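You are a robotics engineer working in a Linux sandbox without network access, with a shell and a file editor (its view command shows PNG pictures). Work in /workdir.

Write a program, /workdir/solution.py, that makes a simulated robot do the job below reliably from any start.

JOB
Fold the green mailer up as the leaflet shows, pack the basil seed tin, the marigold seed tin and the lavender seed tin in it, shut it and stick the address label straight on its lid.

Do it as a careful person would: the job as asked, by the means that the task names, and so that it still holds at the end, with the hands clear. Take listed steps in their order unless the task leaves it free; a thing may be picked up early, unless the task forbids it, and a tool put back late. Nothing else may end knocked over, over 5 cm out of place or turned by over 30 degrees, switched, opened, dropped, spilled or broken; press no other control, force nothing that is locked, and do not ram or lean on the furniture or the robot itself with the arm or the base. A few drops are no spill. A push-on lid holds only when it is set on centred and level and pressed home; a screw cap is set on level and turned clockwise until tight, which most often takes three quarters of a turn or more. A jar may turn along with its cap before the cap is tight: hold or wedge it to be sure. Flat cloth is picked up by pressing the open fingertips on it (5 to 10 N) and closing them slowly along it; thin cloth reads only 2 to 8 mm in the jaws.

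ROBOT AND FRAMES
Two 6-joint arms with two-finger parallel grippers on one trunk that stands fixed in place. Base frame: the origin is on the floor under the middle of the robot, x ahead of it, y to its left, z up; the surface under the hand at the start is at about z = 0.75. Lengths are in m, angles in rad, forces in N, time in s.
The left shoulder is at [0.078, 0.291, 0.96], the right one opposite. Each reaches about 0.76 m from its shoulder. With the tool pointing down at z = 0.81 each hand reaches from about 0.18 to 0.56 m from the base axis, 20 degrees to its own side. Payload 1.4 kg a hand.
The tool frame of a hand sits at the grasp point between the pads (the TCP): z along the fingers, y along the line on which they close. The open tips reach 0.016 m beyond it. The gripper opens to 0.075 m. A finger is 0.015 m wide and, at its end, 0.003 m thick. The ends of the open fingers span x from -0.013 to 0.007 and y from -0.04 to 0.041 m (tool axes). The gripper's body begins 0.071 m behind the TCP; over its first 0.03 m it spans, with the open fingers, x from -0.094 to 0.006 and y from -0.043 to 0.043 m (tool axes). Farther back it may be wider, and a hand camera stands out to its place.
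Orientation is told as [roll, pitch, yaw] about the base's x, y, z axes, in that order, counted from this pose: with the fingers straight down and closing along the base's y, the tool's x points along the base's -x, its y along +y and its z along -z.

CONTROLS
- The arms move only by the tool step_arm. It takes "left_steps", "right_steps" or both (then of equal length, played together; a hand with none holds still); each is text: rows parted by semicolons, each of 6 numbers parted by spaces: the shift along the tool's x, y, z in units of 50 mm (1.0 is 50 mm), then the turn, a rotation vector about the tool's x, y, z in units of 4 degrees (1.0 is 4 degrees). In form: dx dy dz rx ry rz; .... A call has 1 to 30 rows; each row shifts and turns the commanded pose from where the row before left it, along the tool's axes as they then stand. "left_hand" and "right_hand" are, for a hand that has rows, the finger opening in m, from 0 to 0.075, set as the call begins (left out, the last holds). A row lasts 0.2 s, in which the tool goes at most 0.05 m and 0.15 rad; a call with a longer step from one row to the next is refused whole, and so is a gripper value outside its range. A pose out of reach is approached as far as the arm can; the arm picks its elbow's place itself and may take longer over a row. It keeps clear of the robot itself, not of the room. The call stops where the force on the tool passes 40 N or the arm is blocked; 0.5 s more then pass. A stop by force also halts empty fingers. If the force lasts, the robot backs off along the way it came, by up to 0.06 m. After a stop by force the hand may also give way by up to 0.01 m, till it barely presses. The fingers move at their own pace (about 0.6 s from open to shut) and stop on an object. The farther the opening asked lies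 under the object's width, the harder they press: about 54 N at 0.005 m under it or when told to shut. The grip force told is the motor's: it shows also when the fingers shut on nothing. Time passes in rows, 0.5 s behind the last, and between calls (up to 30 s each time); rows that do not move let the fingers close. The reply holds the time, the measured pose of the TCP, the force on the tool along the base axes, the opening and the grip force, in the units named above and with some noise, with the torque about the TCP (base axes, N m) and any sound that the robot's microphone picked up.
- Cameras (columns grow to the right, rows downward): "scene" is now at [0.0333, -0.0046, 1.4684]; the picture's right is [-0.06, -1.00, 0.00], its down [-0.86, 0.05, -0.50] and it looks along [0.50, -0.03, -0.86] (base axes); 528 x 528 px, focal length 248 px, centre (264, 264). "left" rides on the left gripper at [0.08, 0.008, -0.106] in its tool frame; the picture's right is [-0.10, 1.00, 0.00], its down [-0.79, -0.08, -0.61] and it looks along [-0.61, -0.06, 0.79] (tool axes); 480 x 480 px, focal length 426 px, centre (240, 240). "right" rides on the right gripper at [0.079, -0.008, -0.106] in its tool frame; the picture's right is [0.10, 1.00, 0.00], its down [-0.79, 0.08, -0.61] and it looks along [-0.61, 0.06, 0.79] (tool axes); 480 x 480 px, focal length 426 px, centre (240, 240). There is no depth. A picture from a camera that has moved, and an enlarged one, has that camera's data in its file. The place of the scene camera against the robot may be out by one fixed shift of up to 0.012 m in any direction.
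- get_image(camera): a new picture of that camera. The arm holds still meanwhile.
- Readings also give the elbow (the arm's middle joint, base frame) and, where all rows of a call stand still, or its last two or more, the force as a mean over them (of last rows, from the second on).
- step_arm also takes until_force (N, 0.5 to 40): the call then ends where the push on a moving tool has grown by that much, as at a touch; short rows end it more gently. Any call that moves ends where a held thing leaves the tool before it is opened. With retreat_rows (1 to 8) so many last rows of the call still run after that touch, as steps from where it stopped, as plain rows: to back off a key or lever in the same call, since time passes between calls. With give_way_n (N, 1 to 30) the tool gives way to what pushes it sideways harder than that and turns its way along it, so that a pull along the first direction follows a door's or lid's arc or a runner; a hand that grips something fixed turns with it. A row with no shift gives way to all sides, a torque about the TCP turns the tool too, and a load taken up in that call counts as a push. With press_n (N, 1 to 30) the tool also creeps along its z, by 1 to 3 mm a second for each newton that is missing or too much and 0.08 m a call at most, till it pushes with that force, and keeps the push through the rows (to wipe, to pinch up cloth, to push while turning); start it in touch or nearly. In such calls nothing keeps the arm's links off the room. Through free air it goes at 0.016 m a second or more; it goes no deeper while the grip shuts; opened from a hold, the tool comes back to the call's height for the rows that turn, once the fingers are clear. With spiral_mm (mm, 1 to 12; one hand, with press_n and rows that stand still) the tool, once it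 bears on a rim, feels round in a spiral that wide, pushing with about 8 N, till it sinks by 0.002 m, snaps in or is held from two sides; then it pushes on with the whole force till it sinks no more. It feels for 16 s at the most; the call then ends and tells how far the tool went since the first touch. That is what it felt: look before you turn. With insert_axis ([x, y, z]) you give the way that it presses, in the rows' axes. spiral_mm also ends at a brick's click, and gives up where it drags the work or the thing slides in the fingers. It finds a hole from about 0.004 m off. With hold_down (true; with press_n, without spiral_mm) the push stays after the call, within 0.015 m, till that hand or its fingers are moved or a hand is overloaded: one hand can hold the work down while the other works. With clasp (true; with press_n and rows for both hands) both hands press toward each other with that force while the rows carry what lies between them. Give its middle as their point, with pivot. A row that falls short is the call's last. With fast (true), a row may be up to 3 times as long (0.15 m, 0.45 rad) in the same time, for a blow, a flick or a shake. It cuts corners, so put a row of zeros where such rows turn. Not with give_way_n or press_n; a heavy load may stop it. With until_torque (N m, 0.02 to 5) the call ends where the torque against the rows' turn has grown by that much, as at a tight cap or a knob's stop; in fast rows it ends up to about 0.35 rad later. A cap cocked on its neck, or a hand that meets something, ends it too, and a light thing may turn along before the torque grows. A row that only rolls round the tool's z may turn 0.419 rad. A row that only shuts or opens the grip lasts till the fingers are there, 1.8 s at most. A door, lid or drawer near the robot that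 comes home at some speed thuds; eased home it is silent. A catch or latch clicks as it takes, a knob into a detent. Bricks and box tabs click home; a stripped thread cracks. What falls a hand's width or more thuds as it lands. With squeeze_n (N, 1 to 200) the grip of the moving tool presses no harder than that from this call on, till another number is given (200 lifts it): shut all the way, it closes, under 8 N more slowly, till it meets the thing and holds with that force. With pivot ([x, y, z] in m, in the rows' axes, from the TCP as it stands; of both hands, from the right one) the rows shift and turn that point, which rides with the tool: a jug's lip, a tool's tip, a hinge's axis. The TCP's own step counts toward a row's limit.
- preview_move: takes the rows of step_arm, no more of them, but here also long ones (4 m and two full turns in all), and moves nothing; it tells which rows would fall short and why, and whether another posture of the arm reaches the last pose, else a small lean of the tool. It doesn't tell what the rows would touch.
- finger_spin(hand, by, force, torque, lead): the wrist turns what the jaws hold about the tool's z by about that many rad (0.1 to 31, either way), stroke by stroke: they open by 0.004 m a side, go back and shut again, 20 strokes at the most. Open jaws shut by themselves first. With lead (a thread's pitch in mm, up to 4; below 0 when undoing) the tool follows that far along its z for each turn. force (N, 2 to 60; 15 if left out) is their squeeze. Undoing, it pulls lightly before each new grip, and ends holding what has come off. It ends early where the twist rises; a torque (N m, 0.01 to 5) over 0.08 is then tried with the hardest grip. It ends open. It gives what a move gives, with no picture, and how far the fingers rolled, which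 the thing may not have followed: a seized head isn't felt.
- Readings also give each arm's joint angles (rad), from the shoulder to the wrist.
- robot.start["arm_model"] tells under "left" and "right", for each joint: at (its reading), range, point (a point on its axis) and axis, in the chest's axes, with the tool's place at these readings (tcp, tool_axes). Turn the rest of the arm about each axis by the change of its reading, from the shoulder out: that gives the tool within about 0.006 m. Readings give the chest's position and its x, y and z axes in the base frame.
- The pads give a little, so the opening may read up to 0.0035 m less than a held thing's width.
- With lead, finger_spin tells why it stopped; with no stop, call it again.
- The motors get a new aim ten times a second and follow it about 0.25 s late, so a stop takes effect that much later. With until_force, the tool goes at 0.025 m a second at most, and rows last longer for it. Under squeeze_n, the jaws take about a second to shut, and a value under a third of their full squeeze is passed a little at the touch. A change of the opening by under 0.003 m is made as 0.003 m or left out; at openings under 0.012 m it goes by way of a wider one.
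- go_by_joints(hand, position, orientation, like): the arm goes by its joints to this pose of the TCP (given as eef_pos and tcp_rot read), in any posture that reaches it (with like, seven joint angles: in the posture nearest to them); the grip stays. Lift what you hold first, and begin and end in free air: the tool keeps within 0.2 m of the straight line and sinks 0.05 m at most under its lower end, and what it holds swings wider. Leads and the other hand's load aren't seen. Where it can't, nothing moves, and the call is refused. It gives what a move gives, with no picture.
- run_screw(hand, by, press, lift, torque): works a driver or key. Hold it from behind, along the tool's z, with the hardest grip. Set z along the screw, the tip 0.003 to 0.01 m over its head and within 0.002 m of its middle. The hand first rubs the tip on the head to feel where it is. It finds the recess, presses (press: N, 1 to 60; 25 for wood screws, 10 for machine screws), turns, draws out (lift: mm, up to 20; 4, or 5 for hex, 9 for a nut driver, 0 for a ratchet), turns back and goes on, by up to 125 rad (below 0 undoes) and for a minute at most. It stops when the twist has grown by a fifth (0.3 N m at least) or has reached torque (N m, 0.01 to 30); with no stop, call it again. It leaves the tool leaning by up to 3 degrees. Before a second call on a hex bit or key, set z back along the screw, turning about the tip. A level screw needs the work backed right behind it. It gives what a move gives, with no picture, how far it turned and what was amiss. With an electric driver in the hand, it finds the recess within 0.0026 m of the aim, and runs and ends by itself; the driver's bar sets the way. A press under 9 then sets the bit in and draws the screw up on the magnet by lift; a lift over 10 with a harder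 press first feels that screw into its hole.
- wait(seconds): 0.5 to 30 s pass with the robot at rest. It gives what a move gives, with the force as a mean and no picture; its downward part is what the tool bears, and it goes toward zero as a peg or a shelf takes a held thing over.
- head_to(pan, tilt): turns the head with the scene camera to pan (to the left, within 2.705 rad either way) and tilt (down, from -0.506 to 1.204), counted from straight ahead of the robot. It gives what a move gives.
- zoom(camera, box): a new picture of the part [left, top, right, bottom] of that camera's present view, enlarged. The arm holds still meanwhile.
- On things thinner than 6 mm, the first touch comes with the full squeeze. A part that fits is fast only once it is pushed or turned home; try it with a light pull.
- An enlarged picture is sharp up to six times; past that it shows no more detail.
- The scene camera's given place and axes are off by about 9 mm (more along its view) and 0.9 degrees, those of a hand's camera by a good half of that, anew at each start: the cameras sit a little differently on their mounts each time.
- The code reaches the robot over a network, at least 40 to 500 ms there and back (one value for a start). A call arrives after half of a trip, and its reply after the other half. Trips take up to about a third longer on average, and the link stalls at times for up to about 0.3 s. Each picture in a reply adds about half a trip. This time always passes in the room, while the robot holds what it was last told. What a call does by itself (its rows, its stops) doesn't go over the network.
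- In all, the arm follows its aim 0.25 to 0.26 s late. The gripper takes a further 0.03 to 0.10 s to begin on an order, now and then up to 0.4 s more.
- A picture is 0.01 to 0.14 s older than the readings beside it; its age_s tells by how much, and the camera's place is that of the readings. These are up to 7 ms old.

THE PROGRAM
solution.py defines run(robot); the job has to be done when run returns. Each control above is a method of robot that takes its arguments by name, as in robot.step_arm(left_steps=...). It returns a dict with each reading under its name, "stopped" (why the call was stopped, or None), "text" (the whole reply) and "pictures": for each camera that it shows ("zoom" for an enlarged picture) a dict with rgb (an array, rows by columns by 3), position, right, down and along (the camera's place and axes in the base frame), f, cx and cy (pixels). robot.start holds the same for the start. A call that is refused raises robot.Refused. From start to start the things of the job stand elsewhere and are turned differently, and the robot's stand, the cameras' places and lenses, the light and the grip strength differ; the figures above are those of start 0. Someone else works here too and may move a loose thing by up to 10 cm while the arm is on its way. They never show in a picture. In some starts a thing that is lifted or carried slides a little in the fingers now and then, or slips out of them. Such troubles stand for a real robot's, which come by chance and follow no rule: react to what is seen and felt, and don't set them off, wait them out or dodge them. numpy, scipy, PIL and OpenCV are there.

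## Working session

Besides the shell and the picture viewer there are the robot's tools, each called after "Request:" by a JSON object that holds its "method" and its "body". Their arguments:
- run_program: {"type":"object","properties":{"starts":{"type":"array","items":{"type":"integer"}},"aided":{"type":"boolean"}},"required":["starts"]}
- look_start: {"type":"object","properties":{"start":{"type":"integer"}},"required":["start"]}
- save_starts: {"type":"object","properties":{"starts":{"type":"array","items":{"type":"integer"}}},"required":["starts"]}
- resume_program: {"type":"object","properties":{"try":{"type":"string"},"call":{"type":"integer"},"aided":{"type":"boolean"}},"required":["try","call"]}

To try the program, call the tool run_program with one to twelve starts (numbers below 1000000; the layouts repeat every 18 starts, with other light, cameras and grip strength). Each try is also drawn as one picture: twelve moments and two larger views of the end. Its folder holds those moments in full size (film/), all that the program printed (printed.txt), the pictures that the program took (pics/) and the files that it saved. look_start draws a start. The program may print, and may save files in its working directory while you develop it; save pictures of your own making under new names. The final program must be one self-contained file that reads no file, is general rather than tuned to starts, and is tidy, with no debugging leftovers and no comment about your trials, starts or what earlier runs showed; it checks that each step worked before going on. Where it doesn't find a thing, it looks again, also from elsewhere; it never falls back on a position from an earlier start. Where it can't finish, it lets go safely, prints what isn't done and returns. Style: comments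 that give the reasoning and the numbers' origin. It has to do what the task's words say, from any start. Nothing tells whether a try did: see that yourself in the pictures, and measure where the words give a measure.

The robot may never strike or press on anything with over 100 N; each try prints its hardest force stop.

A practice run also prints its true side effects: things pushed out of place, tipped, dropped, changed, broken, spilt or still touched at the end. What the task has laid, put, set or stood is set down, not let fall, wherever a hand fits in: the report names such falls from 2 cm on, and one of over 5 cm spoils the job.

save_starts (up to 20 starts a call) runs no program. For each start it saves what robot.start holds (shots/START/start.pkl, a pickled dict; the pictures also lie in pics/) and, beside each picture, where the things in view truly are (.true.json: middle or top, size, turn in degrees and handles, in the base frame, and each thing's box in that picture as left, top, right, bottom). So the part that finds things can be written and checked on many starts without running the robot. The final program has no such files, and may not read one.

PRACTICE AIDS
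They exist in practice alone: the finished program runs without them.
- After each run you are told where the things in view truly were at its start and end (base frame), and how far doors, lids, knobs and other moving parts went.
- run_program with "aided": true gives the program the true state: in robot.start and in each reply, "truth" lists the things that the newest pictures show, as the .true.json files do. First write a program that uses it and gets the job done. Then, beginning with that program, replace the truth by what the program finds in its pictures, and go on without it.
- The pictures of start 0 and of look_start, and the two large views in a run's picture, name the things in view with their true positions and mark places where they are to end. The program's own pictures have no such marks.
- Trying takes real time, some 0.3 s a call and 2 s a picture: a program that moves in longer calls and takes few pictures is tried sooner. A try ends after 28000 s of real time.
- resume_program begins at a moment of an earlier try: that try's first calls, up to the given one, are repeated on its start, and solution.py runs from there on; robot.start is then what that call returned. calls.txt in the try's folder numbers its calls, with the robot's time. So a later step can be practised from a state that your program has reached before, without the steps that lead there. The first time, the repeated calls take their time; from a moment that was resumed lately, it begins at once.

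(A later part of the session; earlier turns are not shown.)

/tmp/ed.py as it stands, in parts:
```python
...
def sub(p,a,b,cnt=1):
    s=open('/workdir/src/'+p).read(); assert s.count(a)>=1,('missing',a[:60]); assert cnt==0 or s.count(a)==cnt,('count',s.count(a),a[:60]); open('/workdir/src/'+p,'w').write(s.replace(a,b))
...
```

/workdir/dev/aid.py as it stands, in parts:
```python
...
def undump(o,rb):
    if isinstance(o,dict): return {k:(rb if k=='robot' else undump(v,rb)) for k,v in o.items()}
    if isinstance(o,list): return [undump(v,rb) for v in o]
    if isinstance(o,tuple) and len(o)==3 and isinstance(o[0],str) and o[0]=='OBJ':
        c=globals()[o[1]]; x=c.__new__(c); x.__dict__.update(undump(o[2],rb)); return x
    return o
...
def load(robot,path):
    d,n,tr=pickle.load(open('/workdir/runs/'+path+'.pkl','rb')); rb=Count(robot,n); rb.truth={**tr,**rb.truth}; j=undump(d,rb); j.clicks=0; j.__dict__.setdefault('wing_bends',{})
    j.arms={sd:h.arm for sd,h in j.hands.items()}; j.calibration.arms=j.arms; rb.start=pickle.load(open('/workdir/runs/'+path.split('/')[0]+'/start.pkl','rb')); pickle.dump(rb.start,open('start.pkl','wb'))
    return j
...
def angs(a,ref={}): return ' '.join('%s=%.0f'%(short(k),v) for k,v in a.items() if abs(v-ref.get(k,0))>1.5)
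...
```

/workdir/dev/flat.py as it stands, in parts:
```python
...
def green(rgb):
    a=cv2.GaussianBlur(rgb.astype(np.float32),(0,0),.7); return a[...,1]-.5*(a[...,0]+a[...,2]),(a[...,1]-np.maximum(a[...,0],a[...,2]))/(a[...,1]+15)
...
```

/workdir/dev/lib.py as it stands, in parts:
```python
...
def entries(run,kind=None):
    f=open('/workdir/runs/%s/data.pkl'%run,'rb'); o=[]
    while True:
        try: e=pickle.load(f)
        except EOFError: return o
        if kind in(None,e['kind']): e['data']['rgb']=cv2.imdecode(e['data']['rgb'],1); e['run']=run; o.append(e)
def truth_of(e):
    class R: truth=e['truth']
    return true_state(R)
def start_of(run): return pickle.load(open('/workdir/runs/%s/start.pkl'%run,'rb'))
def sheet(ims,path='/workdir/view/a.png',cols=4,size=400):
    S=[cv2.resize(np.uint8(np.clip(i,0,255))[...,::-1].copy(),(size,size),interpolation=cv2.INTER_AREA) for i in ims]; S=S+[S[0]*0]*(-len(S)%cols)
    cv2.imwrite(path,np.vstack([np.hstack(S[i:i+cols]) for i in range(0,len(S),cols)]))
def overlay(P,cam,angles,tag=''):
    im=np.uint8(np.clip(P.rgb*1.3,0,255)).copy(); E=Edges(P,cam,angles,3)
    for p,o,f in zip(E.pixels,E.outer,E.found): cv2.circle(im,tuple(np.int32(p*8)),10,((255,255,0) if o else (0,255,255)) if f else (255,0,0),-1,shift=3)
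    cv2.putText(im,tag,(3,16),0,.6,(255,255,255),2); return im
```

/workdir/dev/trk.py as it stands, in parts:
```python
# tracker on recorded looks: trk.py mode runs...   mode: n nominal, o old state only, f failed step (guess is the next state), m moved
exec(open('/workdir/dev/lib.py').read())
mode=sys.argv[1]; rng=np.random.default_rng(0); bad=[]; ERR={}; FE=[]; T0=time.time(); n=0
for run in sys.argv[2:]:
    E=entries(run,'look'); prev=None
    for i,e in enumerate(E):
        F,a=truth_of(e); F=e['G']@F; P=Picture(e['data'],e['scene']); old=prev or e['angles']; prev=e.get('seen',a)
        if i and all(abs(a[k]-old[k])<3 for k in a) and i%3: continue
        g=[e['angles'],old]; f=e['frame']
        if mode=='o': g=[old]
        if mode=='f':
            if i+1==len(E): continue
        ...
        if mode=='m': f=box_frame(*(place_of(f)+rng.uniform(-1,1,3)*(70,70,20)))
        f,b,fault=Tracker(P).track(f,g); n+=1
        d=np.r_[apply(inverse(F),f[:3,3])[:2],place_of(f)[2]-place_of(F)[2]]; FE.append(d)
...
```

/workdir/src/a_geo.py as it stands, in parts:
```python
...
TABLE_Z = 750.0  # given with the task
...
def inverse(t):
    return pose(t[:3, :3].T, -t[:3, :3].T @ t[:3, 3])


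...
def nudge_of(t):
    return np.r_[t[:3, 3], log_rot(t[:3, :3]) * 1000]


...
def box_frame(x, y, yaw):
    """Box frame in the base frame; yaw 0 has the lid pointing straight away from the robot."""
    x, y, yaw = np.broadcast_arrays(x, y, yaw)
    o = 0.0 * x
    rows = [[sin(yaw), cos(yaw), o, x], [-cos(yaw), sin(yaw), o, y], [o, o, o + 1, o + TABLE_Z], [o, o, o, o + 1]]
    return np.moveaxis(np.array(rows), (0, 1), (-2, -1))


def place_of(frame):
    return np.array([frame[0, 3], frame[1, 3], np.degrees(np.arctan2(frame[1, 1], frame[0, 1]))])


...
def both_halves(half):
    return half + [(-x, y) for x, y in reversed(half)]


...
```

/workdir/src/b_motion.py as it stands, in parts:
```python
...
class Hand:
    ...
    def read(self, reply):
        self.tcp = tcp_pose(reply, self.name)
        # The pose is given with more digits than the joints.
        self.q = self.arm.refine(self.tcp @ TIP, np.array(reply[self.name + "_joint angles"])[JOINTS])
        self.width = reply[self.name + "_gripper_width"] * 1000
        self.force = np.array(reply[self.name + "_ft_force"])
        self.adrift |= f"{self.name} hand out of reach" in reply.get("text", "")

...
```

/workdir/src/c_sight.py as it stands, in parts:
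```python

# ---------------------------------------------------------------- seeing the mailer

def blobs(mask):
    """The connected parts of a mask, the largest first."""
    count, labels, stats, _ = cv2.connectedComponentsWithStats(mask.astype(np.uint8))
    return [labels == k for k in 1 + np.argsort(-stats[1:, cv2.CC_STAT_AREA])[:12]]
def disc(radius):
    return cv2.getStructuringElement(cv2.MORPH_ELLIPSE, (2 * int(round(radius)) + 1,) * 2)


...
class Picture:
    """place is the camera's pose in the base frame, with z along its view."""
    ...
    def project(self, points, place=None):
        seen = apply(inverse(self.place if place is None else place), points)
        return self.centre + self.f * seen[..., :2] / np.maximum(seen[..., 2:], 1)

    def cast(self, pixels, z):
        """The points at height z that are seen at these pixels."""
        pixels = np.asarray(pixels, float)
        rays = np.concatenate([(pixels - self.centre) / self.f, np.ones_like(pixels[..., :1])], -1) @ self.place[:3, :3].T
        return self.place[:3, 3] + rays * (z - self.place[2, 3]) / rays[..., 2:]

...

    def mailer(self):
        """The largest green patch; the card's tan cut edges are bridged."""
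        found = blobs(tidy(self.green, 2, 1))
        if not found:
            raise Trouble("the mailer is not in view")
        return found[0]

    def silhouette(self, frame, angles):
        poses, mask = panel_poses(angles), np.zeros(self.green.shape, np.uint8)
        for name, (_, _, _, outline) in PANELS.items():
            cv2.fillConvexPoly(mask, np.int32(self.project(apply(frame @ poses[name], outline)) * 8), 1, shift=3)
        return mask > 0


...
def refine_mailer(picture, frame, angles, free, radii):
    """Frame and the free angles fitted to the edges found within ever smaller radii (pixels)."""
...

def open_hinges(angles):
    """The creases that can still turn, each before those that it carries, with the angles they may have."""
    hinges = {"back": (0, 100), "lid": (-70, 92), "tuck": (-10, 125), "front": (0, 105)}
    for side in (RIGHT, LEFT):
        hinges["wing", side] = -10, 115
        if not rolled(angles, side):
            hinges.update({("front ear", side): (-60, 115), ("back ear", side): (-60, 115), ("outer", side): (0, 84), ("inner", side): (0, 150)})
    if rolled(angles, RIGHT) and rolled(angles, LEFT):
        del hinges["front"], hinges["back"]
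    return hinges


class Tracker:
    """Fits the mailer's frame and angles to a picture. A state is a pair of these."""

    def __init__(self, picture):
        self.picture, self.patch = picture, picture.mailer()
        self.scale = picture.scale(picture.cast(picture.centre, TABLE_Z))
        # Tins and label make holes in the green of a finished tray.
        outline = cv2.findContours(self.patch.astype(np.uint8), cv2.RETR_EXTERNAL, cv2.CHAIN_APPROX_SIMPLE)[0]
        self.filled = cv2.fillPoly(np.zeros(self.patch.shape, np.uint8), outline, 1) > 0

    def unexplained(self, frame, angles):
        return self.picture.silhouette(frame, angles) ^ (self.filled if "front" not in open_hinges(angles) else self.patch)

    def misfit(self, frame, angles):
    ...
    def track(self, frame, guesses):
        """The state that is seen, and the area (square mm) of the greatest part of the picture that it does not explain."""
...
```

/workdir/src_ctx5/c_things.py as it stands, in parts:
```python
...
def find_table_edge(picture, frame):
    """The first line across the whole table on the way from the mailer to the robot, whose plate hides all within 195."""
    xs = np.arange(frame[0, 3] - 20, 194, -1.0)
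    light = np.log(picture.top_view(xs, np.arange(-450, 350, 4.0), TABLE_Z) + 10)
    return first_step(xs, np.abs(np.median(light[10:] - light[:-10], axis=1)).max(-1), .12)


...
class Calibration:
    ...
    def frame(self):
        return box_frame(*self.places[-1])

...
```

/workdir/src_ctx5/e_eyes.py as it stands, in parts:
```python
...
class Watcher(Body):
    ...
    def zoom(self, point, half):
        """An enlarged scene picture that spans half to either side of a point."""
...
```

```bash
cd /workdir; cat dev/aid.py dev/z2.py dev/z1.py dev/opt.py dev/lib.py
```

```text
# ================= dev only: truth, snapshots, save/resume
import pickle,os,time
np.set_printoptions(suppress=True,linewidth=200)
CAL3={1:([7.4,.1,11.9,14.3,28.7,-34.7],[0,.5,-4.8,16.5,-2.4,0]),-1:([-20.1,34.1,-45.8,78.8,-6.5,-24.6],[0,-1,1.6,16.2,7.1,0])}
TN={'front wall':'front','back wall':'back','lid':'lid','tuck flap':'tuck'}
for _s in(1,-1):
    for _a,_b in(('front ear','front ear'),('back ear','back ear'),('outer wall','outer'),('wall top','top'),('inner wall','inner'),('lid wing','wing')): TN[NAME[_s]+' '+_a]=(_b,_s)
def say(*a): print(*a,file=open('log.txt','a'))
def short(k): return k if isinstance(k,str) else 'RL'[k[1]<0]+''.join(w[0] for w in k[0].split())
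class Count:
    def __init__(s,rb,n): s.rb=rb; s.n=n; s.start=rb.start; s.truth={}; s.last=rb.start; s.note(rb.start)
    def note(s,r):
        s.last=r if 't' in r else s.last
        new={t['name']:t for t in r.get('truth',[])}; s.truth.update(new)
        if 'green mailer' not in new and new.get('green mailer lid',{}).get('now',0)>80:
            l=new['green mailer lid']; s.truth['green mailer']=dict(name='green mailer',centre=[*l['centre'][:2],.751],yaw=np.degrees(np.arctan2(l['axis'][0],-l['axis'][1]))-90,tilt=0)
        for l in r.get('text','').split('\n'):
            if s.n and l.strip() and not l.startswith(('t:','left_','right_','chest','head pan','zoom','truth','left joints','right joints','stops so far','taken')) and 'of its own' not in l and 'joints allow' not in l: say('   SAYS',s.n,l[:260])
    def __getattr__(s,k):
        f=getattr(s.rb,k)
        def g(**kw):
            s.n+=1; r=f(**kw); s.note(r)
            if 'left_ft_force' in r: print(s.n,k[:4],''.join(a[0] for a in('left','right') if a+'_steps' in kw),*['%s %s F%s w%.0f'%(a[0].upper(),np.int32(np.array(r[a+'_eef_pos'])*1000),np.int32(r[a+'_ft_force']),r[a+'_gripper_width']*1000) for a in('left','right')],r.get('stopped') or '',file=open('forces.txt','a'))
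            return r
        return g
def dump(o):
    if isinstance(o,Count): return None
    if isinstance(o,dict): return {k:dump(v) for k,v in o.items()}
    if isinstance(o,list): return [dump(v) for v in o]
    if type(o).__name__ in globals() and hasattr(o,'__dict__'): return ('OBJ',type(o).__name__,dump(o.__dict__))
    return o
def undump(o,rb):
    if isinstance(o,dict): return {k:(rb if k=='robot' else undump(v,rb)) for k,v in o.items()}
    if isinstance(o,list): return [undump(v,rb) for v in o]
    if isinstance(o,tuple) and len(o)==3 and isinstance(o[0],str) and o[0]=='OBJ':
        c=globals()[o[1]]; x=c.__new__(c); x.__dict__.update(undump(o[2],rb)); return x
    return o
def save(job,name):
    job.last=None
    pickle.dump((dump(job),job.robot.n,job.robot.truth),open(name+'.pkl','wb')); say('SAVED',name,'call',job.robot.n,'t=%.0f'%job.robot.last.get('t',0))
def load(robot,path):
    d,n,tr=pickle.load(open('/workdir/runs/'+path+'.pkl','rb')); rb=Count(robot,n); rb.truth={**tr,**rb.truth}; j=undump(d,rb); j.clicks=0; j.__dict__.setdefault('wing_bends',{})
    j.arms={sd:h.arm for sd,h in j.hands.items()}; j.calibration.arms=j.arms; rb.start=pickle.load(open('/workdir/runs/'+path.split('/')[0]+'/start.pkl','rb')); pickle.dump(rb.start,open('start.pkl','wb'))
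    return j
def true_state(rb):
    m=rb.truth['green mailer']
    return box_frame(m['centre'][0]*1000,m['centre'][1]*1000,m['yaw']+90),{**dict.fromkeys(PANELS,0),**{TN[n[13:]]:t['now'] for n,t in rb.truth.items() if 'now' in t and n[13:] in TN}}
def gauge(job): return getattr(job,'G',np.eye(4))
def truly(job,name): return apply(gauge(job),np.array(job.robot.truth[name]['centre'])*1000)
def aided(job): return 'green mailer' in job.robot.truth
SHOTS=[]; LASTA={}; DATA=[]
def shot(pic,tag):
    im=cv2.resize(pic['rgb'][...,::-1].copy(),(400,400),interpolation=cv2.INTER_AREA); cv2.putText(im,str(tag),(3,14),0,.5,(0,255,255),1); SHOTS.append(im)
    p=(len(SHOTS)-1)//12*12; S=SHOTS[p:p+12]; S=S+[S[0]*0]*(-len(S)%4); say('   [m%d #%d]'%(p//12,len(SHOTS)-p))
    cv2.imwrite('m%d.jpg'%(p//12),np.vstack([np.hstack(S[i:i+4]) for i in range(0,len(S),4)]))
def angs(a,ref={}): return ' '.join('%s=%.0f'%(short(k),v) for k,v in a.items() if abs(v-ref.get(k,0))>1.5)
def log(job,tag,*sides):
    o='%s'%tag; Bi=inverse(job.frame)
    for s in sides:
        h=job.hands[s]; o+=' %s p=%s lag=%s rot=%.0f F=%s w=%.1f'%(h.name[0].upper(),np.round(apply(Bi,h.tip[:3,3])).astype(int),np.round(Bi[:3,:3]@h.lag).astype(int),gap(h.tip,h.wanted)[1],np.round(Bi[:3,:3]@h.force).astype(int),h.width)
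    if aided(job):
        F,a=true_state(job.robot); F=gauge(job)@F
        o+=' | '+angs(a,{} if tag=='look' else LASTA)+' | box %s %.0f tilt %s'%(np.round(apply(Bi,F[:3,3])[:2]).astype(int),place_of(F)[2]-place_of(job.frame)[2],job.robot.truth['green mailer']['tilt']); LASTA.update({k:v for k,v in a.items() if abs(v-LASTA.get(k,0))>1.5})
    say(o)
def snap(job,tag,*sides,at=(0,20,40),half=170):
    job.zoom(apply(job.frame,at),half); shot(job.last,tag); log(job,tag,*sides)
def handsnap(job,side,tag): job.hand_picture(side); shot(job.last,tag)
def keep(job,kind,**more):
    d=dict(job.last); d['rgb']=cv2.imencode('.png',d['rgb'])[1]; d.pop('truth',0)
    e=dict(kind=kind,data=d,scene=job.calibration.scene,frame=job.frame,angles=dict(job.angles),doing=getattr(job,'doing',''),G=gauge(job),truth=dict(job.robot.truth),**more)
    pickle.dump(e,open('data.pkl','ab'))
def callog(job,side,picture,q,fit):
    keep(job,'cal',side=side,q=q,fit=fit,hq=job.hands[side].q,lead=job.hands[side].lead)
    say('cal',side,None if not fit else nudge_of(inverse(job.frame)@picture.place@inverse(fit[0])).round(1))
def glancelog(job,area):
    keep(job,'glance',area=area); log(job,'glance %.0f'%area)
def tinlog(job,tag,name):
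    if tag in('over','above'): P,q=job.hand_picture(LEFT); keep(job,'tinhand',tag=tag,name=name,tip=job.hands[LEFT].tip,cam=P.place); shot(job.last,tag)
    log(job,tag,LEFT)
    if aided(job) and name+' seed tin' in job.robot.truth:
        t=truly(job,name+' seed tin'); say('     tin in box',apply(inverse(job.frame),t).round(),'in hand',apply(inverse(job.hands[LEFT].tip),t).round(),job.robot.truth[name+' seed tin']['tilt'])
def lablog(job,tag):
    job.hand_picture(RIGHT); keep(job,'labelhand',tag=tag,tip=job.hands[RIGHT].tip,cam=job.arms[RIGHT].camera(job.hands[RIGHT].q)); shot(job.last,tag)
    if tag[:3] not in('lif','bef'): snap(job,tag,RIGHT,at=(0,0,60),half=110); keep(job,'labelscene',tag=tag,tip=job.hands[RIGHT].tip)
    if aided(job):
        t=job.robot.truth['address label']; F=gauge(job)@true_state(job.robot)[0]
        say('     label',apply(inverse(F),truly(job,'address label')).round(),'yaw',round(t['yaw']+90-place_of(true_state(job.robot)[0])[2]),'tilt',t['tilt'],t['foot_top_z'])
def begin(job,what):
    job.doing=what; say('=====',what); job.nb=getattr(job,'nb',0)+1; save(job,'s%d'%job.nb)
def quick(robot,cls):
    """Start with the calibration of an earlier try of the same start."""
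    import glob
    pickle.dump(robot.start,open('start.pkl','wb'))
    src=[p for p in sorted(glob.glob('/workdir/runs/*/cal.pkl')) if np.allclose(pickle.load(open(p[:-7]+'start.pkl','rb'))['left_eef_pos'],robot.start['left_eef_pos'],atol=2e-4) and np.allclose(pickle.load(open(p[:-7]+'start.pkl','rb'))['pictures']['scene']['f'],robot.start['pictures']['scene']['f'])][-1]
    old=undump(pickle.load(open(src,'rb'))[0],None); j=cls(Count(robot,0)); j.park(RIGHT,LEFT); j.call('head_to',pan=-.08,tilt=1.05)
    j.calibration=old.calibration; j.calibration.arms=j.arms; j.calibration.use(np.r_[j.calibration.errors,j.calibration.places.ravel()])
    j.frame,j.G=old.frame,old.G; j.see_room(); say('from',src); return j
class Truthful:
    def look(s,parked=True):
        if parked: s.view_mailer(); keep(s,'look'); shot(s.last,'look')
        log(s,'look'); F,s.angles=true_state(s.robot); s.frame=s.G@F
        for n in TIN_PLACES:
            if n+' seed tin' in s.robot.truth and (np.abs(apply(inverse(s.frame),truly(s,n+' seed tin')))<(80,50,30)).all(): s.packed[n]=1
class Exp(Truthful,Job): pass
MAX_TRIES=3
def run(robot):
    j=quick(robot,Exp)
    try: j.work()
    except Trouble as e: print('GAVE UP',e); say('GAVE UP',e)
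MAX_TRIES=2
def run(robot):
    pickle.dump(robot.start,open('start.pkl','wb'))
    j=Exp(Count(robot,0)); t=time.time(); j.survey()
    F,_=true_state(j.robot); j.G=j.frame@inverse(F)
    say('gauge',(place_of(j.frame)-place_of(F)).round(1),'edge',j.edge,'tray',(j.tray[:3,3]-truly(j,'seed tin tray')).round(),'label',(j.label[:3,3]-truly(j,'address label')).round(),'%.0fs'%(time.time()-t))
    for a in j.arms.values(): say((a.offset*1000).round(1),(a.sag*1000).round(1),nudge_of(a.mount).round(1))
    save(j,'cal')
    if CAL_ONLY: return
    try: j.work()
    except Trouble as e: print('GAVE UP',e)
CAL_ONLY=False
import pickle,time,sys,glob,json
exec(''.join(open('/workdir/src/'+f).read() for f in('a_geo.py','b_motion.py','c_sight.py','c_things.py','d_moves.py','e_eyes.py','e_job.py'))+open('/workdir/dev/aid.py').read())
np.set_printoptions(precision=1,suppress=True,linewidth=200)
def entries(run,kind=None):
    f=open('/workdir/runs/%s/data.pkl'%run,'rb'); o=[]
    while True:
        try: e=pickle.load(f)
        except EOFError: return o
        if kind in(None,e['kind']): e['data']['rgb']=cv2.imdecode(e['data']['rgb'],1); e['run']=run; o.append(e)
def truth_of(e):
    class R: truth=e['truth']
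    return true_state(R)
def start_of(run): return pickle.load(open('/workdir/runs/%s/start.pkl'%run,'rb'))
def sheet(ims,path='/workdir/view/a.png',cols=4,size=400):
    S=[cv2.resize(np.uint8(np.clip(i,0,255))[...,::-1].copy(),(size,size),interpolation=cv2.INTER_AREA) for i in ims]; S=S+[S[0]*0]*(-len(S)%cols)
    cv2.imwrite(path,np.vstack([np.hstack(S[i:i+cols]) for i in range(0,len(S),cols)]))
def overlay(P,cam,angles,tag=''):
    im=np.uint8(np.clip(P.rgb*1.3,0,255)).copy(); E=Edges(P,cam,angles,3)
    for p,o,f in zip(E.pixels,E.outer,E.found): cv2.circle(im,tuple(np.int32(p*8)),10,((255,255,0) if o else (0,255,255)) if f else (255,0,0),-1,shift=3)
    cv2.putText(im,tag,(3,16),0,.6,(255,255,255),2); return im
```

```bash
cd /workdir; grep -n "^def \|^class " src/a_geo.py | tr '\n' ' '; sed -n 1,32p src/a_geo.py; sed -n '/the mailer$/,$p' src/a_geo.py | head -80; ls runs | tail -12
```

```text
22:class Trouble(Exception): 28:def sin(deg): 32:def cos(deg): 36:def unit(v): 40:def cross(a, b): 44:def exp_rot(v): 53:def log_rot(r): 57:def pose(r=np.eye(3), p=(0, 0, 0)): 63:def shift(x, y, z): 67:def turn(axis, deg, about=(0, 0, 0)): 72:def inverse(t): 76:def apply(t, points): 81:def nudge(x): 86:def nudge_of(t): 90:def blend(a, b, f): 95:def gap(a, b): 100:def hand_pose(tip, back, camera): 107:def box_frame(x, y, yaw): 115:def place_of(frame): 129:def both_halves(half): 133:def mailer_panels(): 163:def panel_poses(angles): 172:def rolled(angles, side): 193:def tcp_pose(reply, name): 197:def camera_pose(data): 202:class Arm: """Fold the green mailer, pack three seed tins, shut it and label it.

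Lengths are in mm, angles in degrees (joints in rad), forces in N. A pose is a 4 x 4 matrix.
The box frame has its origin on the table under the middle of the mailer's floor, x to the right
along the front wall, y toward the lid and z up. "side" is +1 for right and -1 for left.
"""
import re

import cv2
import numpy as np
from scipy.ndimage import map_coordinates
from scipy.optimize import least_squares
from scipy.spatial.distance import cdist
from scipy.spatial.transform import Rotation

X, Y, Z = np.eye(3)
RIGHT, LEFT = 1, -1
NAME = {RIGHT: "right", LEFT: "left"}
TABLE_Z = 750.0  # given with the task


class Trouble(Exception):
    """A step could not be done as planned; the caller looks again and decides."""


# ---------------------------------------------------------------- geometry

def sin(deg):
    return np.sin(np.radians(deg))


def cos(deg):
# ---------------------------------------------------------------- the mailer
# Measured on enlarged pictures of the flat blank. The card is 2 thick and bends about its middle.

FLOOR_X, FLOOR_Y = 85.75, 53.5  # creases of the side walls, and of the front and back walls
WALL = 49.7                     # height of the walls
EAR_X, TOP_X, INNER_X = 83.3, 135.7, 140.5
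LID_Y, WING_X, TUCK_Y = 103.4, 77.3, 207.0
MID = 1.0


def both_halves(half):
    return half + [(-x, y) for x, y in reversed(half)]


def mailer_panels():
    """name: (parent, point on the crease, axis of folding up, outline in the flat blank)."""
    ear = [(EAR_X, 55.2), (128.5, 55.3), (132.3, 59.2), (132.3, 86.2), (107.8, 100.2), (EAR_X, 102.0)]
    tuck = [(73.3, TUCK_Y), (73.3, 233), (71, 242), (64, 250), (53, 253.3)]
    wing = [(WING_X, 104.5), (88.5, 109.5), (99.5, 119.5), (109.5, 134), (119.1, 149.8), (119.1, 189.4), (WING_X, 204.7)]
    panels = {
        "floor": (None, None, None, both_halves([(FLOOR_X, -FLOOR_Y), (FLOOR_X, FLOOR_Y)])),
        "front": ("floor", (0, -FLOOR_Y), -X, both_halves([(EAR_X, -103.0), (EAR_X, -FLOOR_Y)])),
        "back": ("floor", (0, FLOOR_Y), X, both_halves([(EAR_X, FLOOR_Y), (EAR_X, LID_Y)])),
        "lid": ("back", (0, LID_Y), X, both_halves([(WING_X, LID_Y), (WING_X, TUCK_Y)])),
        "tuck": ("lid", (0, TUCK_Y), X, both_halves(tuck))}
    for side in (RIGHT, LEFT):
        def strip(x0, x1, y0, y1):
            return [(x0, -y0), (x1, -y1), (x1, y1), (x0, y0)]
        parts = {"front ear": ("front", EAR_X, [(x, -y) for x, y in reversed(ear)]),
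                 "back ear": ("back", EAR_X, ear),
                 "outer": ("floor", FLOOR_X, strip(FLOOR_X, TOP_X, 53.8, 53.8)),
                 "top": (("outer", side), TOP_X, strip(TOP_X, INNER_X, 51.8, 51.5)),
                 "inner": (("top", side), INNER_X, strip(INNER_X, 188.5, 51.5, 48.3)),
                 "wing": ("lid", WING_X, wing)}
        for name, (parent, crease, outline) in parts.items():
            outline = [(side * x, y) for x, y in outline][::side]
            panels[name, side] = (parent, (side * crease, 0), -side * Y, outline)
    return {name: (parent, at and np.array([*at, MID]), axis, np.array([(x, y, MID) for x, y in outline]))
            for name, (parent, at, axis, outline) in panels.items()}


PANELS = mailer_panels()


def panel_poses(angles):
    """For each panel, the pose that takes its points from the flat blank to the box frame."""
    poses = {"floor": np.eye(4)}
    for name, (parent, at, axis, _) in PANELS.items():
        if parent:
            poses[name] = poses[parent] @ turn(axis, angles.get(name, 0), at)
    return poses


def rolled(angles, side):
    return angles["outer", side] > 85


# ---------------------------------------------------------------- the arms

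TIP = shift(0, 0, 16)  # the fingertips end 16 beyond the TCP
DOWN = np.diag([-1.0, 1, -1])
JOINTS = [0, 1, 3, 4, 5, 6]  # the third of the seven readings is a dummy
# From readings of small free moves and of pressing on the table: a joint stays put until its aim
# leads by SLACK (rad), and gives way by 1 / STIFFNESS (rad per N mm).
SLACK = np.array([.005, .020, .010, .009, .011, .011])
STIFFNESS = np.array([70, 70, 70, 10, 10.5, 10]) * 1000.0
LEVER = np.array([450, 450, 400, 250, 200, 100])  # about how far a rad of each joint moves the hand
# How an arm differs from its readings, from fits to hand pictures. The rows: the joints' zeros (mrad), their
# sag (mrad per N m), and the places of the hand's camera and of the whole arm (mm and mrad).
USUAL_ERRORS = np.array([[0, 0, 5, 0, 0, 0], [0, .8, .8, 8.5, 4, 0], [0, 0, 0, 0, 0, 0], [5, 0, -3, 0, -18, 0]])
ERROR_SPREADS = np.array([[10, 10, 12, 50, 30, 60], [.1, .7, 1.5, 3, 5, .1], [4, 4, 7, 5, 5, 5], [14, 5, 3, 6, 3, .1]])
PLAY = np.array([1.5, 1.2, .3, 0, 1.3, 1.5]) / 1000  # rad by which a joint trails its motor


def tcp_pose(reply, name):
    return pose(Rotation.from_euler("xyz", reply[name + "_tcp_rot"]).as_matrix() @ DOWN, np.array(reply[name + "_eef_pos"]) * 1000)


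def camera_pose(data):
    axes = Rotation.from_matrix(np.c_[data["right"], data["down"], data["along"]]).as_matrix()
076_start36
077_start35
078_start27
078_start35
078_start36
078_start40
079_start27
079_start35
079_start36
079_start40
080_start40
081_start27
```

```bash
cd /workdir; cp -r src src_ctx6; cat dev/ed.py; sed -n '/^class Arm/,$p' src/a_geo.py | grep -n "def \|raise" ; cat > /tmp/e.py <<'EOF'
exec(open('/workdir/dev/ed.py').read())
sub('c_sight.py','''    def mailer(self):''','''    def taken_over(self, mask, other):
        """A mask of another picture from the same place, in this one's pixels."""
        ratio = self.f / other.f
        return cv2.warpAffine(mask.astype(np.float32), np.c_[ratio * np.eye(2), self.centre - ratio * other.centre], self.green.shape[::-1]) > .1

    def mailer(self):''')
sub('c_sight.py','''    """Fits the mailer's frame and angles to a picture. A state is a pair of these."""

    def __init__(self, picture):
        self.picture, self.patch = picture, picture.mailer()
''','''    """Fits the mailer's frame and angles to a picture. A state is a pair of these. Where the picture
    is blind, green or the lack of it tells nothing."""

    def __init__(self, picture, blind):
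        self.picture, self.patch, self.blind = picture, picture.mailer(), blind
''')
sub('c_sight.py','''        return self.picture.silhouette(frame, angles) ^ (self.filled if "front" not in open_hinges(angles) else self.patch)''',
'''        return (self.picture.silhouette(frame, angles) ^ (self.patch if "front" in open_hinges(angles) else self.filled)) & ~self.blind''')
EOF
python3 /tmp/e.py
python3 - <<'EOF'
s=open('/workdir/dev/trk.py').read()
s=s.replace("    E=entries(run,'look'); prev=None\n","""    E=entries(run,'look'); prev=None
    st=start_of(run)['pictures']['scene']
    if 'backdrop' in E[0]: O,bm=E[0]['backdrop']
    else:
        ii=sorted(glob.glob('/workdir/runs/%s/pics/*zoom.png'%run))[0]; d=json.load(open(ii[:-3]+'json')); print(ii,d.keys())
        break
""")
open('/tmp/t.py','w').write(s)
EOF
python3 /tmp/t.py n 079_start27; ls runs/079_start27/pics | head; cat runs/079_start27/pics/$(ls runs/079_start27/pics | grep zoom.json | head -1)
```

```text
import re
def sub(p,a,b,cnt=1):
    s=open('/workdir/src/'+p).read(); assert s.count(a)>=1,('missing',a[:60]); assert cnt==0 or s.count(a)==cnt,('count',s.count(a),a[:60]); open('/workdir/src/'+p,'w').write(s.replace(a,b))
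def method(p,name,new):
    """replace a def (top level or method) by new text"""
    s=open('/workdir/src/'+p).read(); m=re.search(r'^( *)(def|class) %s\b.*?(?=^\n*\1(?:def |class |@)|^\n*[^\s]|\Z)'%name,s,re.S|re.M) if 0 else None
    L=s.split('\n'); i=[k for k,l in enumerate(L) if re.match(r' *(def|class) %s\b'%name,l)]; assert len(i)==1,(name,i); i=i[0]
    ind=len(L[i])-len(L[i].lstrip()); j=i+1
    while j<len(L) and (not L[j].strip() or len(L[j])-len(L[j].lstrip())>ind): j+=1
    while not L[j-1].strip(): j-=1
    new=new.strip('\n')
    if not new:
        while j<len(L) and not L[j].strip(): j+=1
    open('/workdir/src/'+p,'w').write('\n'.join(L[:i]+(new.split('\n') if new else [])+L[j:]))
4:    def __init__(self, start, side):
22:    def set_errors(self, x):
29:    def chain(self, q):
39:    def jacobian(self, q):
44:    def gravity(self, q):
51:    def true_joints(self, q):
54:    def tip(self, q):
58:    def camera(self, q):
61:    def closed_form(self, tip):
64:        def dot(a, b):
89:    def regular(self, q):
94:    def refine(self, tip, q):
103:    def solve(self, tip):
111:        raise Trouble(f"the {self.name} hand can't reach {np.round(tip[:3, 3])}")
113:    def room(self, tips):
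/workdir/runs/079_start27/pics/005_zoom.png dict_keys(['position', 'right', 'down', 'along', 'f', 'cx', 'cy', 'age_s'])
000_left.json
000_left.png
000_right.json
000_right.png
000_scene.json
000_scene.png
005_zoom.json
005_zoom.png
006_zoom.json
006_zoom.png
{"position": [0.0323, -0.0063, 1.4676], "right": [-0.0806, -0.9967, 0.0], "down": [-0.8661, 0.07, -0.495], "along": [0.4933, -0.0399, -0.8689], "f": 326.4, "cx": 257.9, "cy": 260.9, "age_s": 0.021}Traceback (most recent call last):
  File "/tmp/t.py", line 29, in <module>
    print(n,'looks %.1fs each'%((time.time()-T0)/n),'frame',np.mean(FE,0),np.std(FE,0),' '.join('%s %.1f±%.1f'%(k,np.median(v),1.48*np.median(np.abs(v-np.median(v)))) for k,v in ERR.items()))
                                ~~~~~~~~~~~~~~~~^~
ZeroDivisionError: float division by zero
```

```bash
cd /workdir; cat > /tmp/e.py <<'EOF'
exec(open('/workdir/dev/ed.py').read())
sub('c_sight.py','''def open_hinges(angles):''','''def blind_spots(picture, frame):
    """In a picture of the flat blank, all other green (the leaflet's drawings), and what the robot hides."""
    blank = cv2.dilate(picture.silhouette(frame, {}).astype(np.uint8), disc(4)) > 0
    spots = cv2.dilate((picture.green & ~blank).astype(np.uint8), disc(1.5))
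    hidden = picture.project(np.array([(x, y, TABLE_Z) for x, y in both_halves([(HIDDEN_X + 5, 600), (HIDDEN_X + 5, -600)])]).clip((0, -600, 0)))
    return cv2.fillConvexPoly(spots, np.int32(hidden), 1)


def open_hinges(angles):''')
sub('c_sight.py','''# ---------------------------------------------------------------- seeing the mailer
''','''# ---------------------------------------------------------------- seeing the mailer

HIDDEN_X = 195  # up to here the robot's shoulder plate hides the table from the scene camera

''')
sub('c_sight.py','''    hidden = picture.project(np.array([(x, y, TABLE_Z) for x, y in both_halves([(HIDDEN_X + 5, 600), (HIDDEN_X + 5, -600)])]).clip((0, -600, 0)))
    return cv2.fillConvexPoly(spots, np.int32(hidden), 1)''','''    rows, columns = np.indices(spots.shape)
    return (spots > 0) | (picture.cast(np.dstack([columns, rows]), TABLE_Z)[..., 0] < HIDDEN_X + 5)''')
sub('c_things.py','''on the way from the mailer to the robot, whose plate hides all within 195."""
    xs = np.arange(frame[0, 3] - 20, 194, -1.0)''','''on the way from the mailer to the robot."""
    xs = np.arange(frame[0, 3] - 20, HIDDEN_X - 1, -1.0)''')
s=open('/workdir/dev/trk.py').read()
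s=s.replace("    E=entries(run,'look'); prev=None\n","""    E=entries(run,'look'); prev=None; O=overview_of(run,E[0]['scene']); bm=blind_spots(O,E[0]['frame'])
""").replace("Tracker(P).track","Tracker(P,P.taken_over(bm,O)).track")
open('/workdir/dev/trk.py','w').write(s)
open('/workdir/dev/lib.py','a').write('''
def pic_of(path):
    d=json.load(open(path[:-3]+'json')); d['rgb']=cv2.imread(path)[...,::-1]; return d
def overview_of(run,scene):
    return Picture(pic_of(sorted(glob.glob('/workdir/runs/%s/pics/*zoom.png'%run))[0]),scene)
''')
EOF
python3 /tmp/e.py; (python3 dev/trk.py n 079_start27 > /tmp/o1 2>&1; cp view/a.png view/b.png) & sleep 1; python3 dev/trk.py n 079_start35 079_start36 079_start40 > /tmp/o2 2>&1; cp view/a.png view/c.png; wait; cat /tmp/o1 /tmp/o2
```

```text
tart27 0  [ 1.  3. -0.] fault 215 
tart27 3 p the front wall [ 2.  3. -1.] fault 222 
tart27 4 p the front wall [ 2.  3. -0.] fault 79 
tart27 8  right front ear [-0.  5. -1.] fault 265 tuck 9(-21)
tart27 9 e right back ear [-0.  3. -1.] fault 175 tuck 9(-19) Rw 0(+16)
tart27 10 e right back ear [-0.  3. -1.] fault 156 
tart27 12 e left front ear [-3.  2. -1.] fault 255 
tart27 14 he left back ear [-0.  3. -1.] fault 138 
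tart27 15 right inner wall [ 0.  3. -1.] fault 154 
tart27 16 right inner wall [-0.  3. -1.] fault 158 
tart27 17  right side wall [ 1.  3. -1.] fault 179 
tart27 18  left inner wall [-0.  3. -0.] fault 79 
tart27 20 e left side wall [-0.  4. -1.] fault 27 lid -44(+7) Rw 0(+14) Lw 0(+19)
tart27 21 in the left wing [-1.  3. -0.] fault 64 
tart27 22 in the left wing [-0. 25. -1.] fault 4009 lid -13(+14) Rw 0(+24)
tart27 23 n the right wing [ 0.  4. -0.] fault 61 
tart27 24 fold in the tuck [-1.  4. -1.] fault 1001 lid -44(-8) Rw 81(-4)
tart27 27 the marigold tin [-0.  3. -1.] fault 54 tuck 82(+11)
tart27 30 shut the lid [ 2.  3. -0.] fault 510 
tart27 32 n the right wing [ 0.  4. -1.] fault 60 
22 looks 5.5s each frame [-0.1  4.2 -0.6] [1.2 4.5 0.3] roll 0.0±1.2 front 0.6±0.4 back 0.5±0.4 lid 0.7±1.4 front ear -0.0±1.0 back ear 0.1±1.9 wing 0.6±0.9 tuck 4.3±7.1
tart35 0  [ 0.  1. -0.] fault 184 
tart35 1 p the front wall [1. 3. 1.] fault 0 
tart35 3 up the back wall [-1. -1.  0.] fault 67 Lfe -10(+14)
tart35 5 up the back wall [0. 0. 0.] fault 41 Lbe 0(-20) Rr 0(-22)
tart35 6  right front ear [-0.  1.  1.] fault 38 Lbe 0(-41)
tart36 0  [ 0.  0. -0.] fault 199 
tart40 0  [ 0.  1. -0.] fault 211 
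tart40 3 p the front wall [ 1.  1. -0.] fault 169 
tart40 6 p the front wall [1. 1. 0.] fault 153 
16 looks 3.7s each frame [0.  0.9 0.2] [0.8 0.8 0.4] roll 0.4±0.7 front 0.7±0.7 tuck 1.1±0.8 back 1.9±0.3 lid -2.8±0.2 back ear -0.8±0.4 front ear 0.6±0.0
```

```bash
cd /workdir; cat > /tmp/v.py <<'EOF'
exec(open('/workdir/dev/lib.py').read())
ims=[]
for run,idx in (('079_start27',(8,20,22,24,30)),('079_start35',(6,))):
    E=entries(run,'look'); O=overview_of(run,E[0]['scene']); bm=blind_spots(O,E[0]['frame'])
    for i in idx:
        e=E[i]; P=Picture(e['data'],e['scene']); old=truth_of(E[i-1])[1]; T=Tracker(P,P.taken_over(bm,O)); f,b,fault=T.track(e['frame'],[e['angles'],old])
        im=overlay(P,inverse(f)@P.place,b,'%s %d'%(run[-2:],i)); im[T.unexplained(f,b)]=(255,0,255); im[T.blind]=im[T.blind]*.6+np.array([0,0,100]); ims.append(im)
        print(i,angs(e['angles']),'|',angs(truth_of(e)[1]),'|',angs(b))
sheet(ims,cols=3,size=520)
EOF
python3 /tmp/v.py
```

```text
8 front=85 back=80 lid=-37 tuck=9 Rfe=88 Rbe=-10 Lfe=-8 Lbe=-10 | front=80 back=80 lid=-37 tuck=9 Rfe=91 Rbe=-10 Lfe=-8 Lbe=-10 | front=80 back=80 lid=-33 tuck=-12 Rfe=87 Rbe=-11 Ro=2 Rw=3 Lfe=-7 Lbe=-11 Li=2 Lw=3
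20 front=88 back=87 lid=-44 tuck=9 Rfe=89 Rbe=89 Ro=89 Rt=87 Ri=92 Lfe=91 Lbe=87 Lo=90 Lt=90 Li=90 | front=89 back=89 lid=-44 tuck=9 Rfe=90 Rbe=90 Ro=90 Rt=88 Ri=92 Lfe=90 Lbe=90 Lo=89 Lt=86 Li=93 | front=88 back=87 lid=-37 tuck=12 Rfe=89 Rbe=89 Ro=89 Rt=87 Ri=92 Rw=14 Lfe=91 Lbe=87 Lo=90 Lt=90 Li=90 Lw=19
22 front=90 back=89 Rfe=90 Rbe=90 Ro=90 Rt=87 Ri=92 Lfe=90 Lbe=90 Lo=90 Lt=86 Li=93 Lw=88 | front=90 back=91 lid=-13 tuck=8 Rfe=90 Rbe=90 Ro=90 Rt=87 Ri=92 Lfe=90 Lbe=90 Lo=90 Lt=87 Li=92 Lw=81 | front=90 back=89 lid=2 tuck=-2 Rfe=90 Rbe=90 Ro=90 Rt=87 Ri=92 Rw=24 Lfe=90 Lbe=90 Lo=90 Lt=86 Li=93 Lw=81
24 front=90 back=91 lid=-45 tuck=82 Rfe=90 Rbe=90 Ro=90 Rt=95 Ri=85 Rw=81 Lfe=90 Lbe=90 Lo=90 Lt=87 Li=92 Lw=81 | front=90 back=90 lid=-44 tuck=82 Rfe=90 Rbe=90 Ro=90 Rt=95 Ri=85 Rw=81 Lfe=90 Lbe=90 Lo=90 Lt=87 Li=92 Lw=81 | front=90 back=91 lid=-52 tuck=91 Rfe=90 Rbe=90 Ro=90 Rt=95 Ri=85 Rw=77 Lfe=90 Lbe=90 Lo=90 Lt=90 Li=90 Lw=82
30 front=90 back=90 tuck=89 Rfe=90 Rbe=90 Ro=90 Rt=97 Ri=83 Rw=71 Lfe=90 Lbe=90 Lo=90 Lt=87 Li=93 Lw=81 | front=90 back=90 tuck=89 Rfe=90 Rbe=90 Ro=90 Rt=97 Ri=83 Rw=71 Lfe=90 Lbe=90 Lo=90 Lt=87 Li=93 Lw=81 | front=90 back=90 tuck=88 Rfe=90 Rbe=90 Ro=90 Rt=97 Ri=83 Rw=72 Lfe=90 Lbe=90 Lo=90 Lt=87 Li=93 Lw=83
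6 front=79 back=89 lid=-44 tuck=7 Rfe=-10 Rbe=-40 Lfe=-10 | front=79 back=89 lid=-45 tuck=7 Rfe=-10 Rbe=-40 Lfe=-10 | front=79 back=91 lid=-48 tuck=8 Rfe=-10 Rbe=-40 Lfe=-8 Lbe=-41
```

View /workdir/view/a.png

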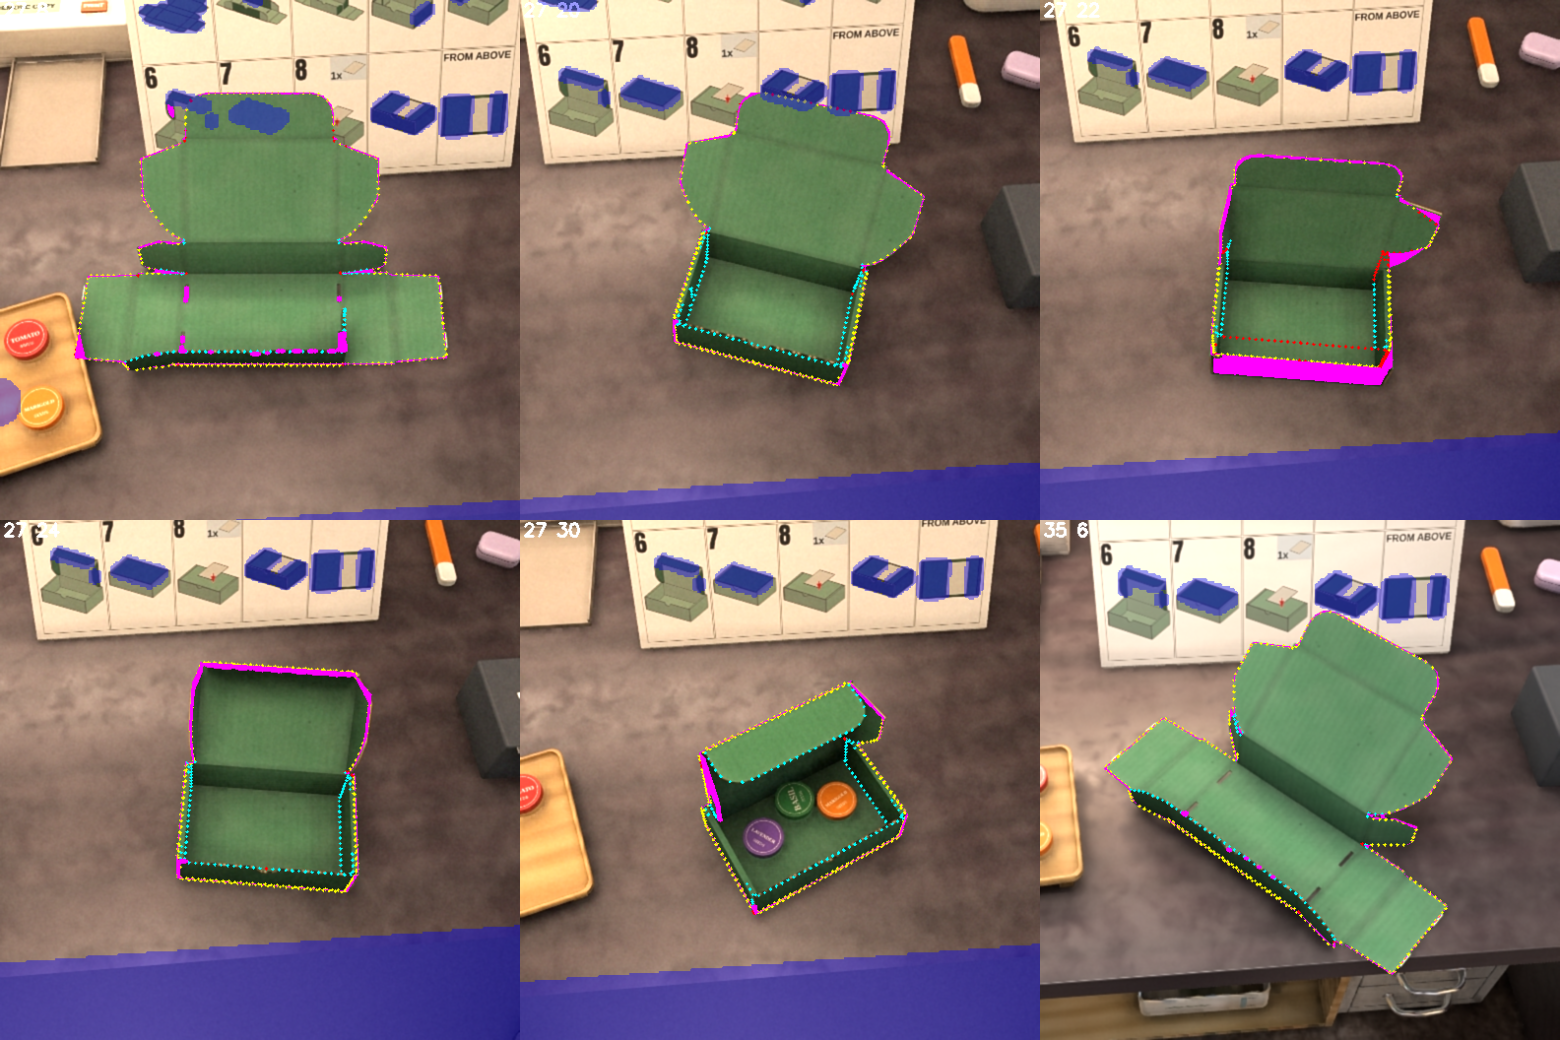

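```bash
cd /workdir; head -3 runs/079_start27/log.txt; ls runs/*/cal.pkl; cat > /tmp/v.py <<'EOF'
exec(open('/workdir/dev/lib.py').read())
for p in sorted(glob.glob('/workdir/runs/*/cal.pkl')):
    old=undump(pickle.load(open(p,'rb'))[0],None); c=old.calibration; run=p.split('/')[-2]
    print(run,'views',len(c.views),'places',c.places,'G',place_of(old.G) , 'scene err',c.errors[:6]*c.SCENE)
    for side,q,camera,w,n in c.views:
        if not side:
            r=nudge_of(inverse(box_frame(*c.places[n]))@c.scene@inverse(camera)); print('    ',r,'chi2 %.1f'%((w@r)@(w@r)),'sd',np.sqrt(np.diag(np.linalg.inv(w.T@w))))
    try:
        e=entries(run,'look')[0]; P=Picture(e['data'],c.scene); f,_=refine_mailer(P,c.frame,{},[],(6,3,3)); print('     own look',place_of(f)-place_of(c.frame), P.f, e['data']['position'],e['data']['along'])
    except Exception as x: print('     ',repr(x)[:50])
for r in ('079_start27','078_start27'):
    e=entries(r,'look')[0]; print(r,e['data']['position'],e['data']['along'],place_of(truth_of(e)[0]),place_of(e['frame']))
EOF
python3 /tmp/v.py
```

```text
from /workdir/runs/075_start27/cal.pkl
   [m0 #1]
look |  | box [0 0] -0 tilt 0
runs/074_start27/cal.pkl
runs/074_start29/cal.pkl
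runs/074_start35/cal.pkl
runs/074_start40/cal.pkl
runs/075_start27/cal.pkl
runs/075_start35/cal.pkl
runs/075_start36/cal.pkl
runs/075_start40/cal.pkl
074_start27 views 29 places [[ 282.2 -106.5   17.8]] G [-13.4  -2.4  89.8] scene err [-10.8  -4.3  10.   12.5  -5.6 -11.6]
     [-0.1 -0.   0.2 -1.2 -0.5 -0.3] chi2 0.2 sd [0.3 0.4 0.9 2.9 4.6 1.7]
      IndexError('list index out of range')
074_start29 views 28 places [[352.1  47.6  18.1]] G [-5.8  1.7 90.1] scene err [ 2.9  0.8 -2.4  8.7  9.1 21.4]
     [ 0.1 -0.1  0.3 -1.2  1.6  0.5] chi2 0.4 sd [0.3 0.4 0.7 2.3 3.8 1.7]
      IndexError('list index out of range')
074_start35 views 29 places [[ 486.2 -138.3  -24.6]] G [ 3.4 -1.3 90.4] scene err [  7.6  -7.3   4.3 -12.7   5.8 -38.5]
     [-0.  -0.1  0.1 -0.4 -0.2 -0.1] chi2 0.0 sd [0.3 0.5 0.7 1.9 3.  1.7]
      IndexError('list index out of range')
074_start40 views 29 places [[ 314.3 -245.5  -24.8]] G [-5.7  5.5 86.2] scene err [-38.6  -3.6  14.1  19.4 -11.9 -13.4]
     [ 0.  -0.1  0.2 -0.5  1.1  0.7] chi2 0.2 sd [0.3 0.4 0.7 2.1 3.4 1.7]
      IndexError('list index out of range')
075_start27 views 33 places [[ 294.2 -100.8   18.7]] G [-3.1 -1.5 90.7] scene err [11.2  9.2  1.8 -0.4 -6.1 -5.3]
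     [-0.1  0.   0.  -0.6 -1.1 -0.4] chi2 0.2 sd [0.3 0.4 0.9 2.9 4.6 1.7]
     own look [ 0. -0.  0.] 729.2 [ 0.  -0.   1.5] [ 0.5 -0.  -0.9]
075_start35 views 33 places [[ 481.  -144.2  -25.7]] G [ 0.6  1.5 89.3] scene err [-7.4 -2.4 22.5 24.8 -4.5  2.9]
     [ 0.  -0.1  0.1 -0.4  0.2  0.1] chi2 0.1 sd [0.3 0.5 0.7 1.9 2.9 1.6]
     own look [-0.2  0.   0. ] 804.9 [ 0.  -0.   1.5] [ 0.5 -0.  -0.9]
075_start36 views 33 places [[403.2 -68.6 -17.9]] G [ 8.  -0.5 90.1] scene err [-2.7 -0.3 21.9 -1.7 10.2  2.4]
     [ 0.  -0.   0.  -0.1  0.8  0.3] chi2 0.1 sd [0.3 0.4 0.7 2.1 3.4 1.7]
     own look [ 0.  0. -0.] 763.0 [ 0.  -0.   1.5] [ 0.5 -0.  -0.9]
075_start40 views 33 places [[ 335.6 -224.6  -20.9]] G [-0.7  3.9 90.1] scene err [ 2.9  8.2 24.4 -2.5  9.3 -3.6]
     [ 0.  -0.1  0.1 -0.4  0.5  0.1] chi2 0.1 sd [0.3 0.4 0.7 2.1 3.3 1.6]
     own look [-0.  0.  0.] 741.0 [ 0.  -0.   1.5] [ 0.5 -0.  -0.9]
079_start27 [ 0.  -0.   1.5] [ 0.5 -0.  -0.9] [ 296. -103.   18.] [ 294.2 -100.8   18.7]
078_start27 [ 0.  -0.   1.5] [ 0.5 -0.  -0.9] [ 296. -103.   18.] [ 294.2 -100.8   18.7]
```

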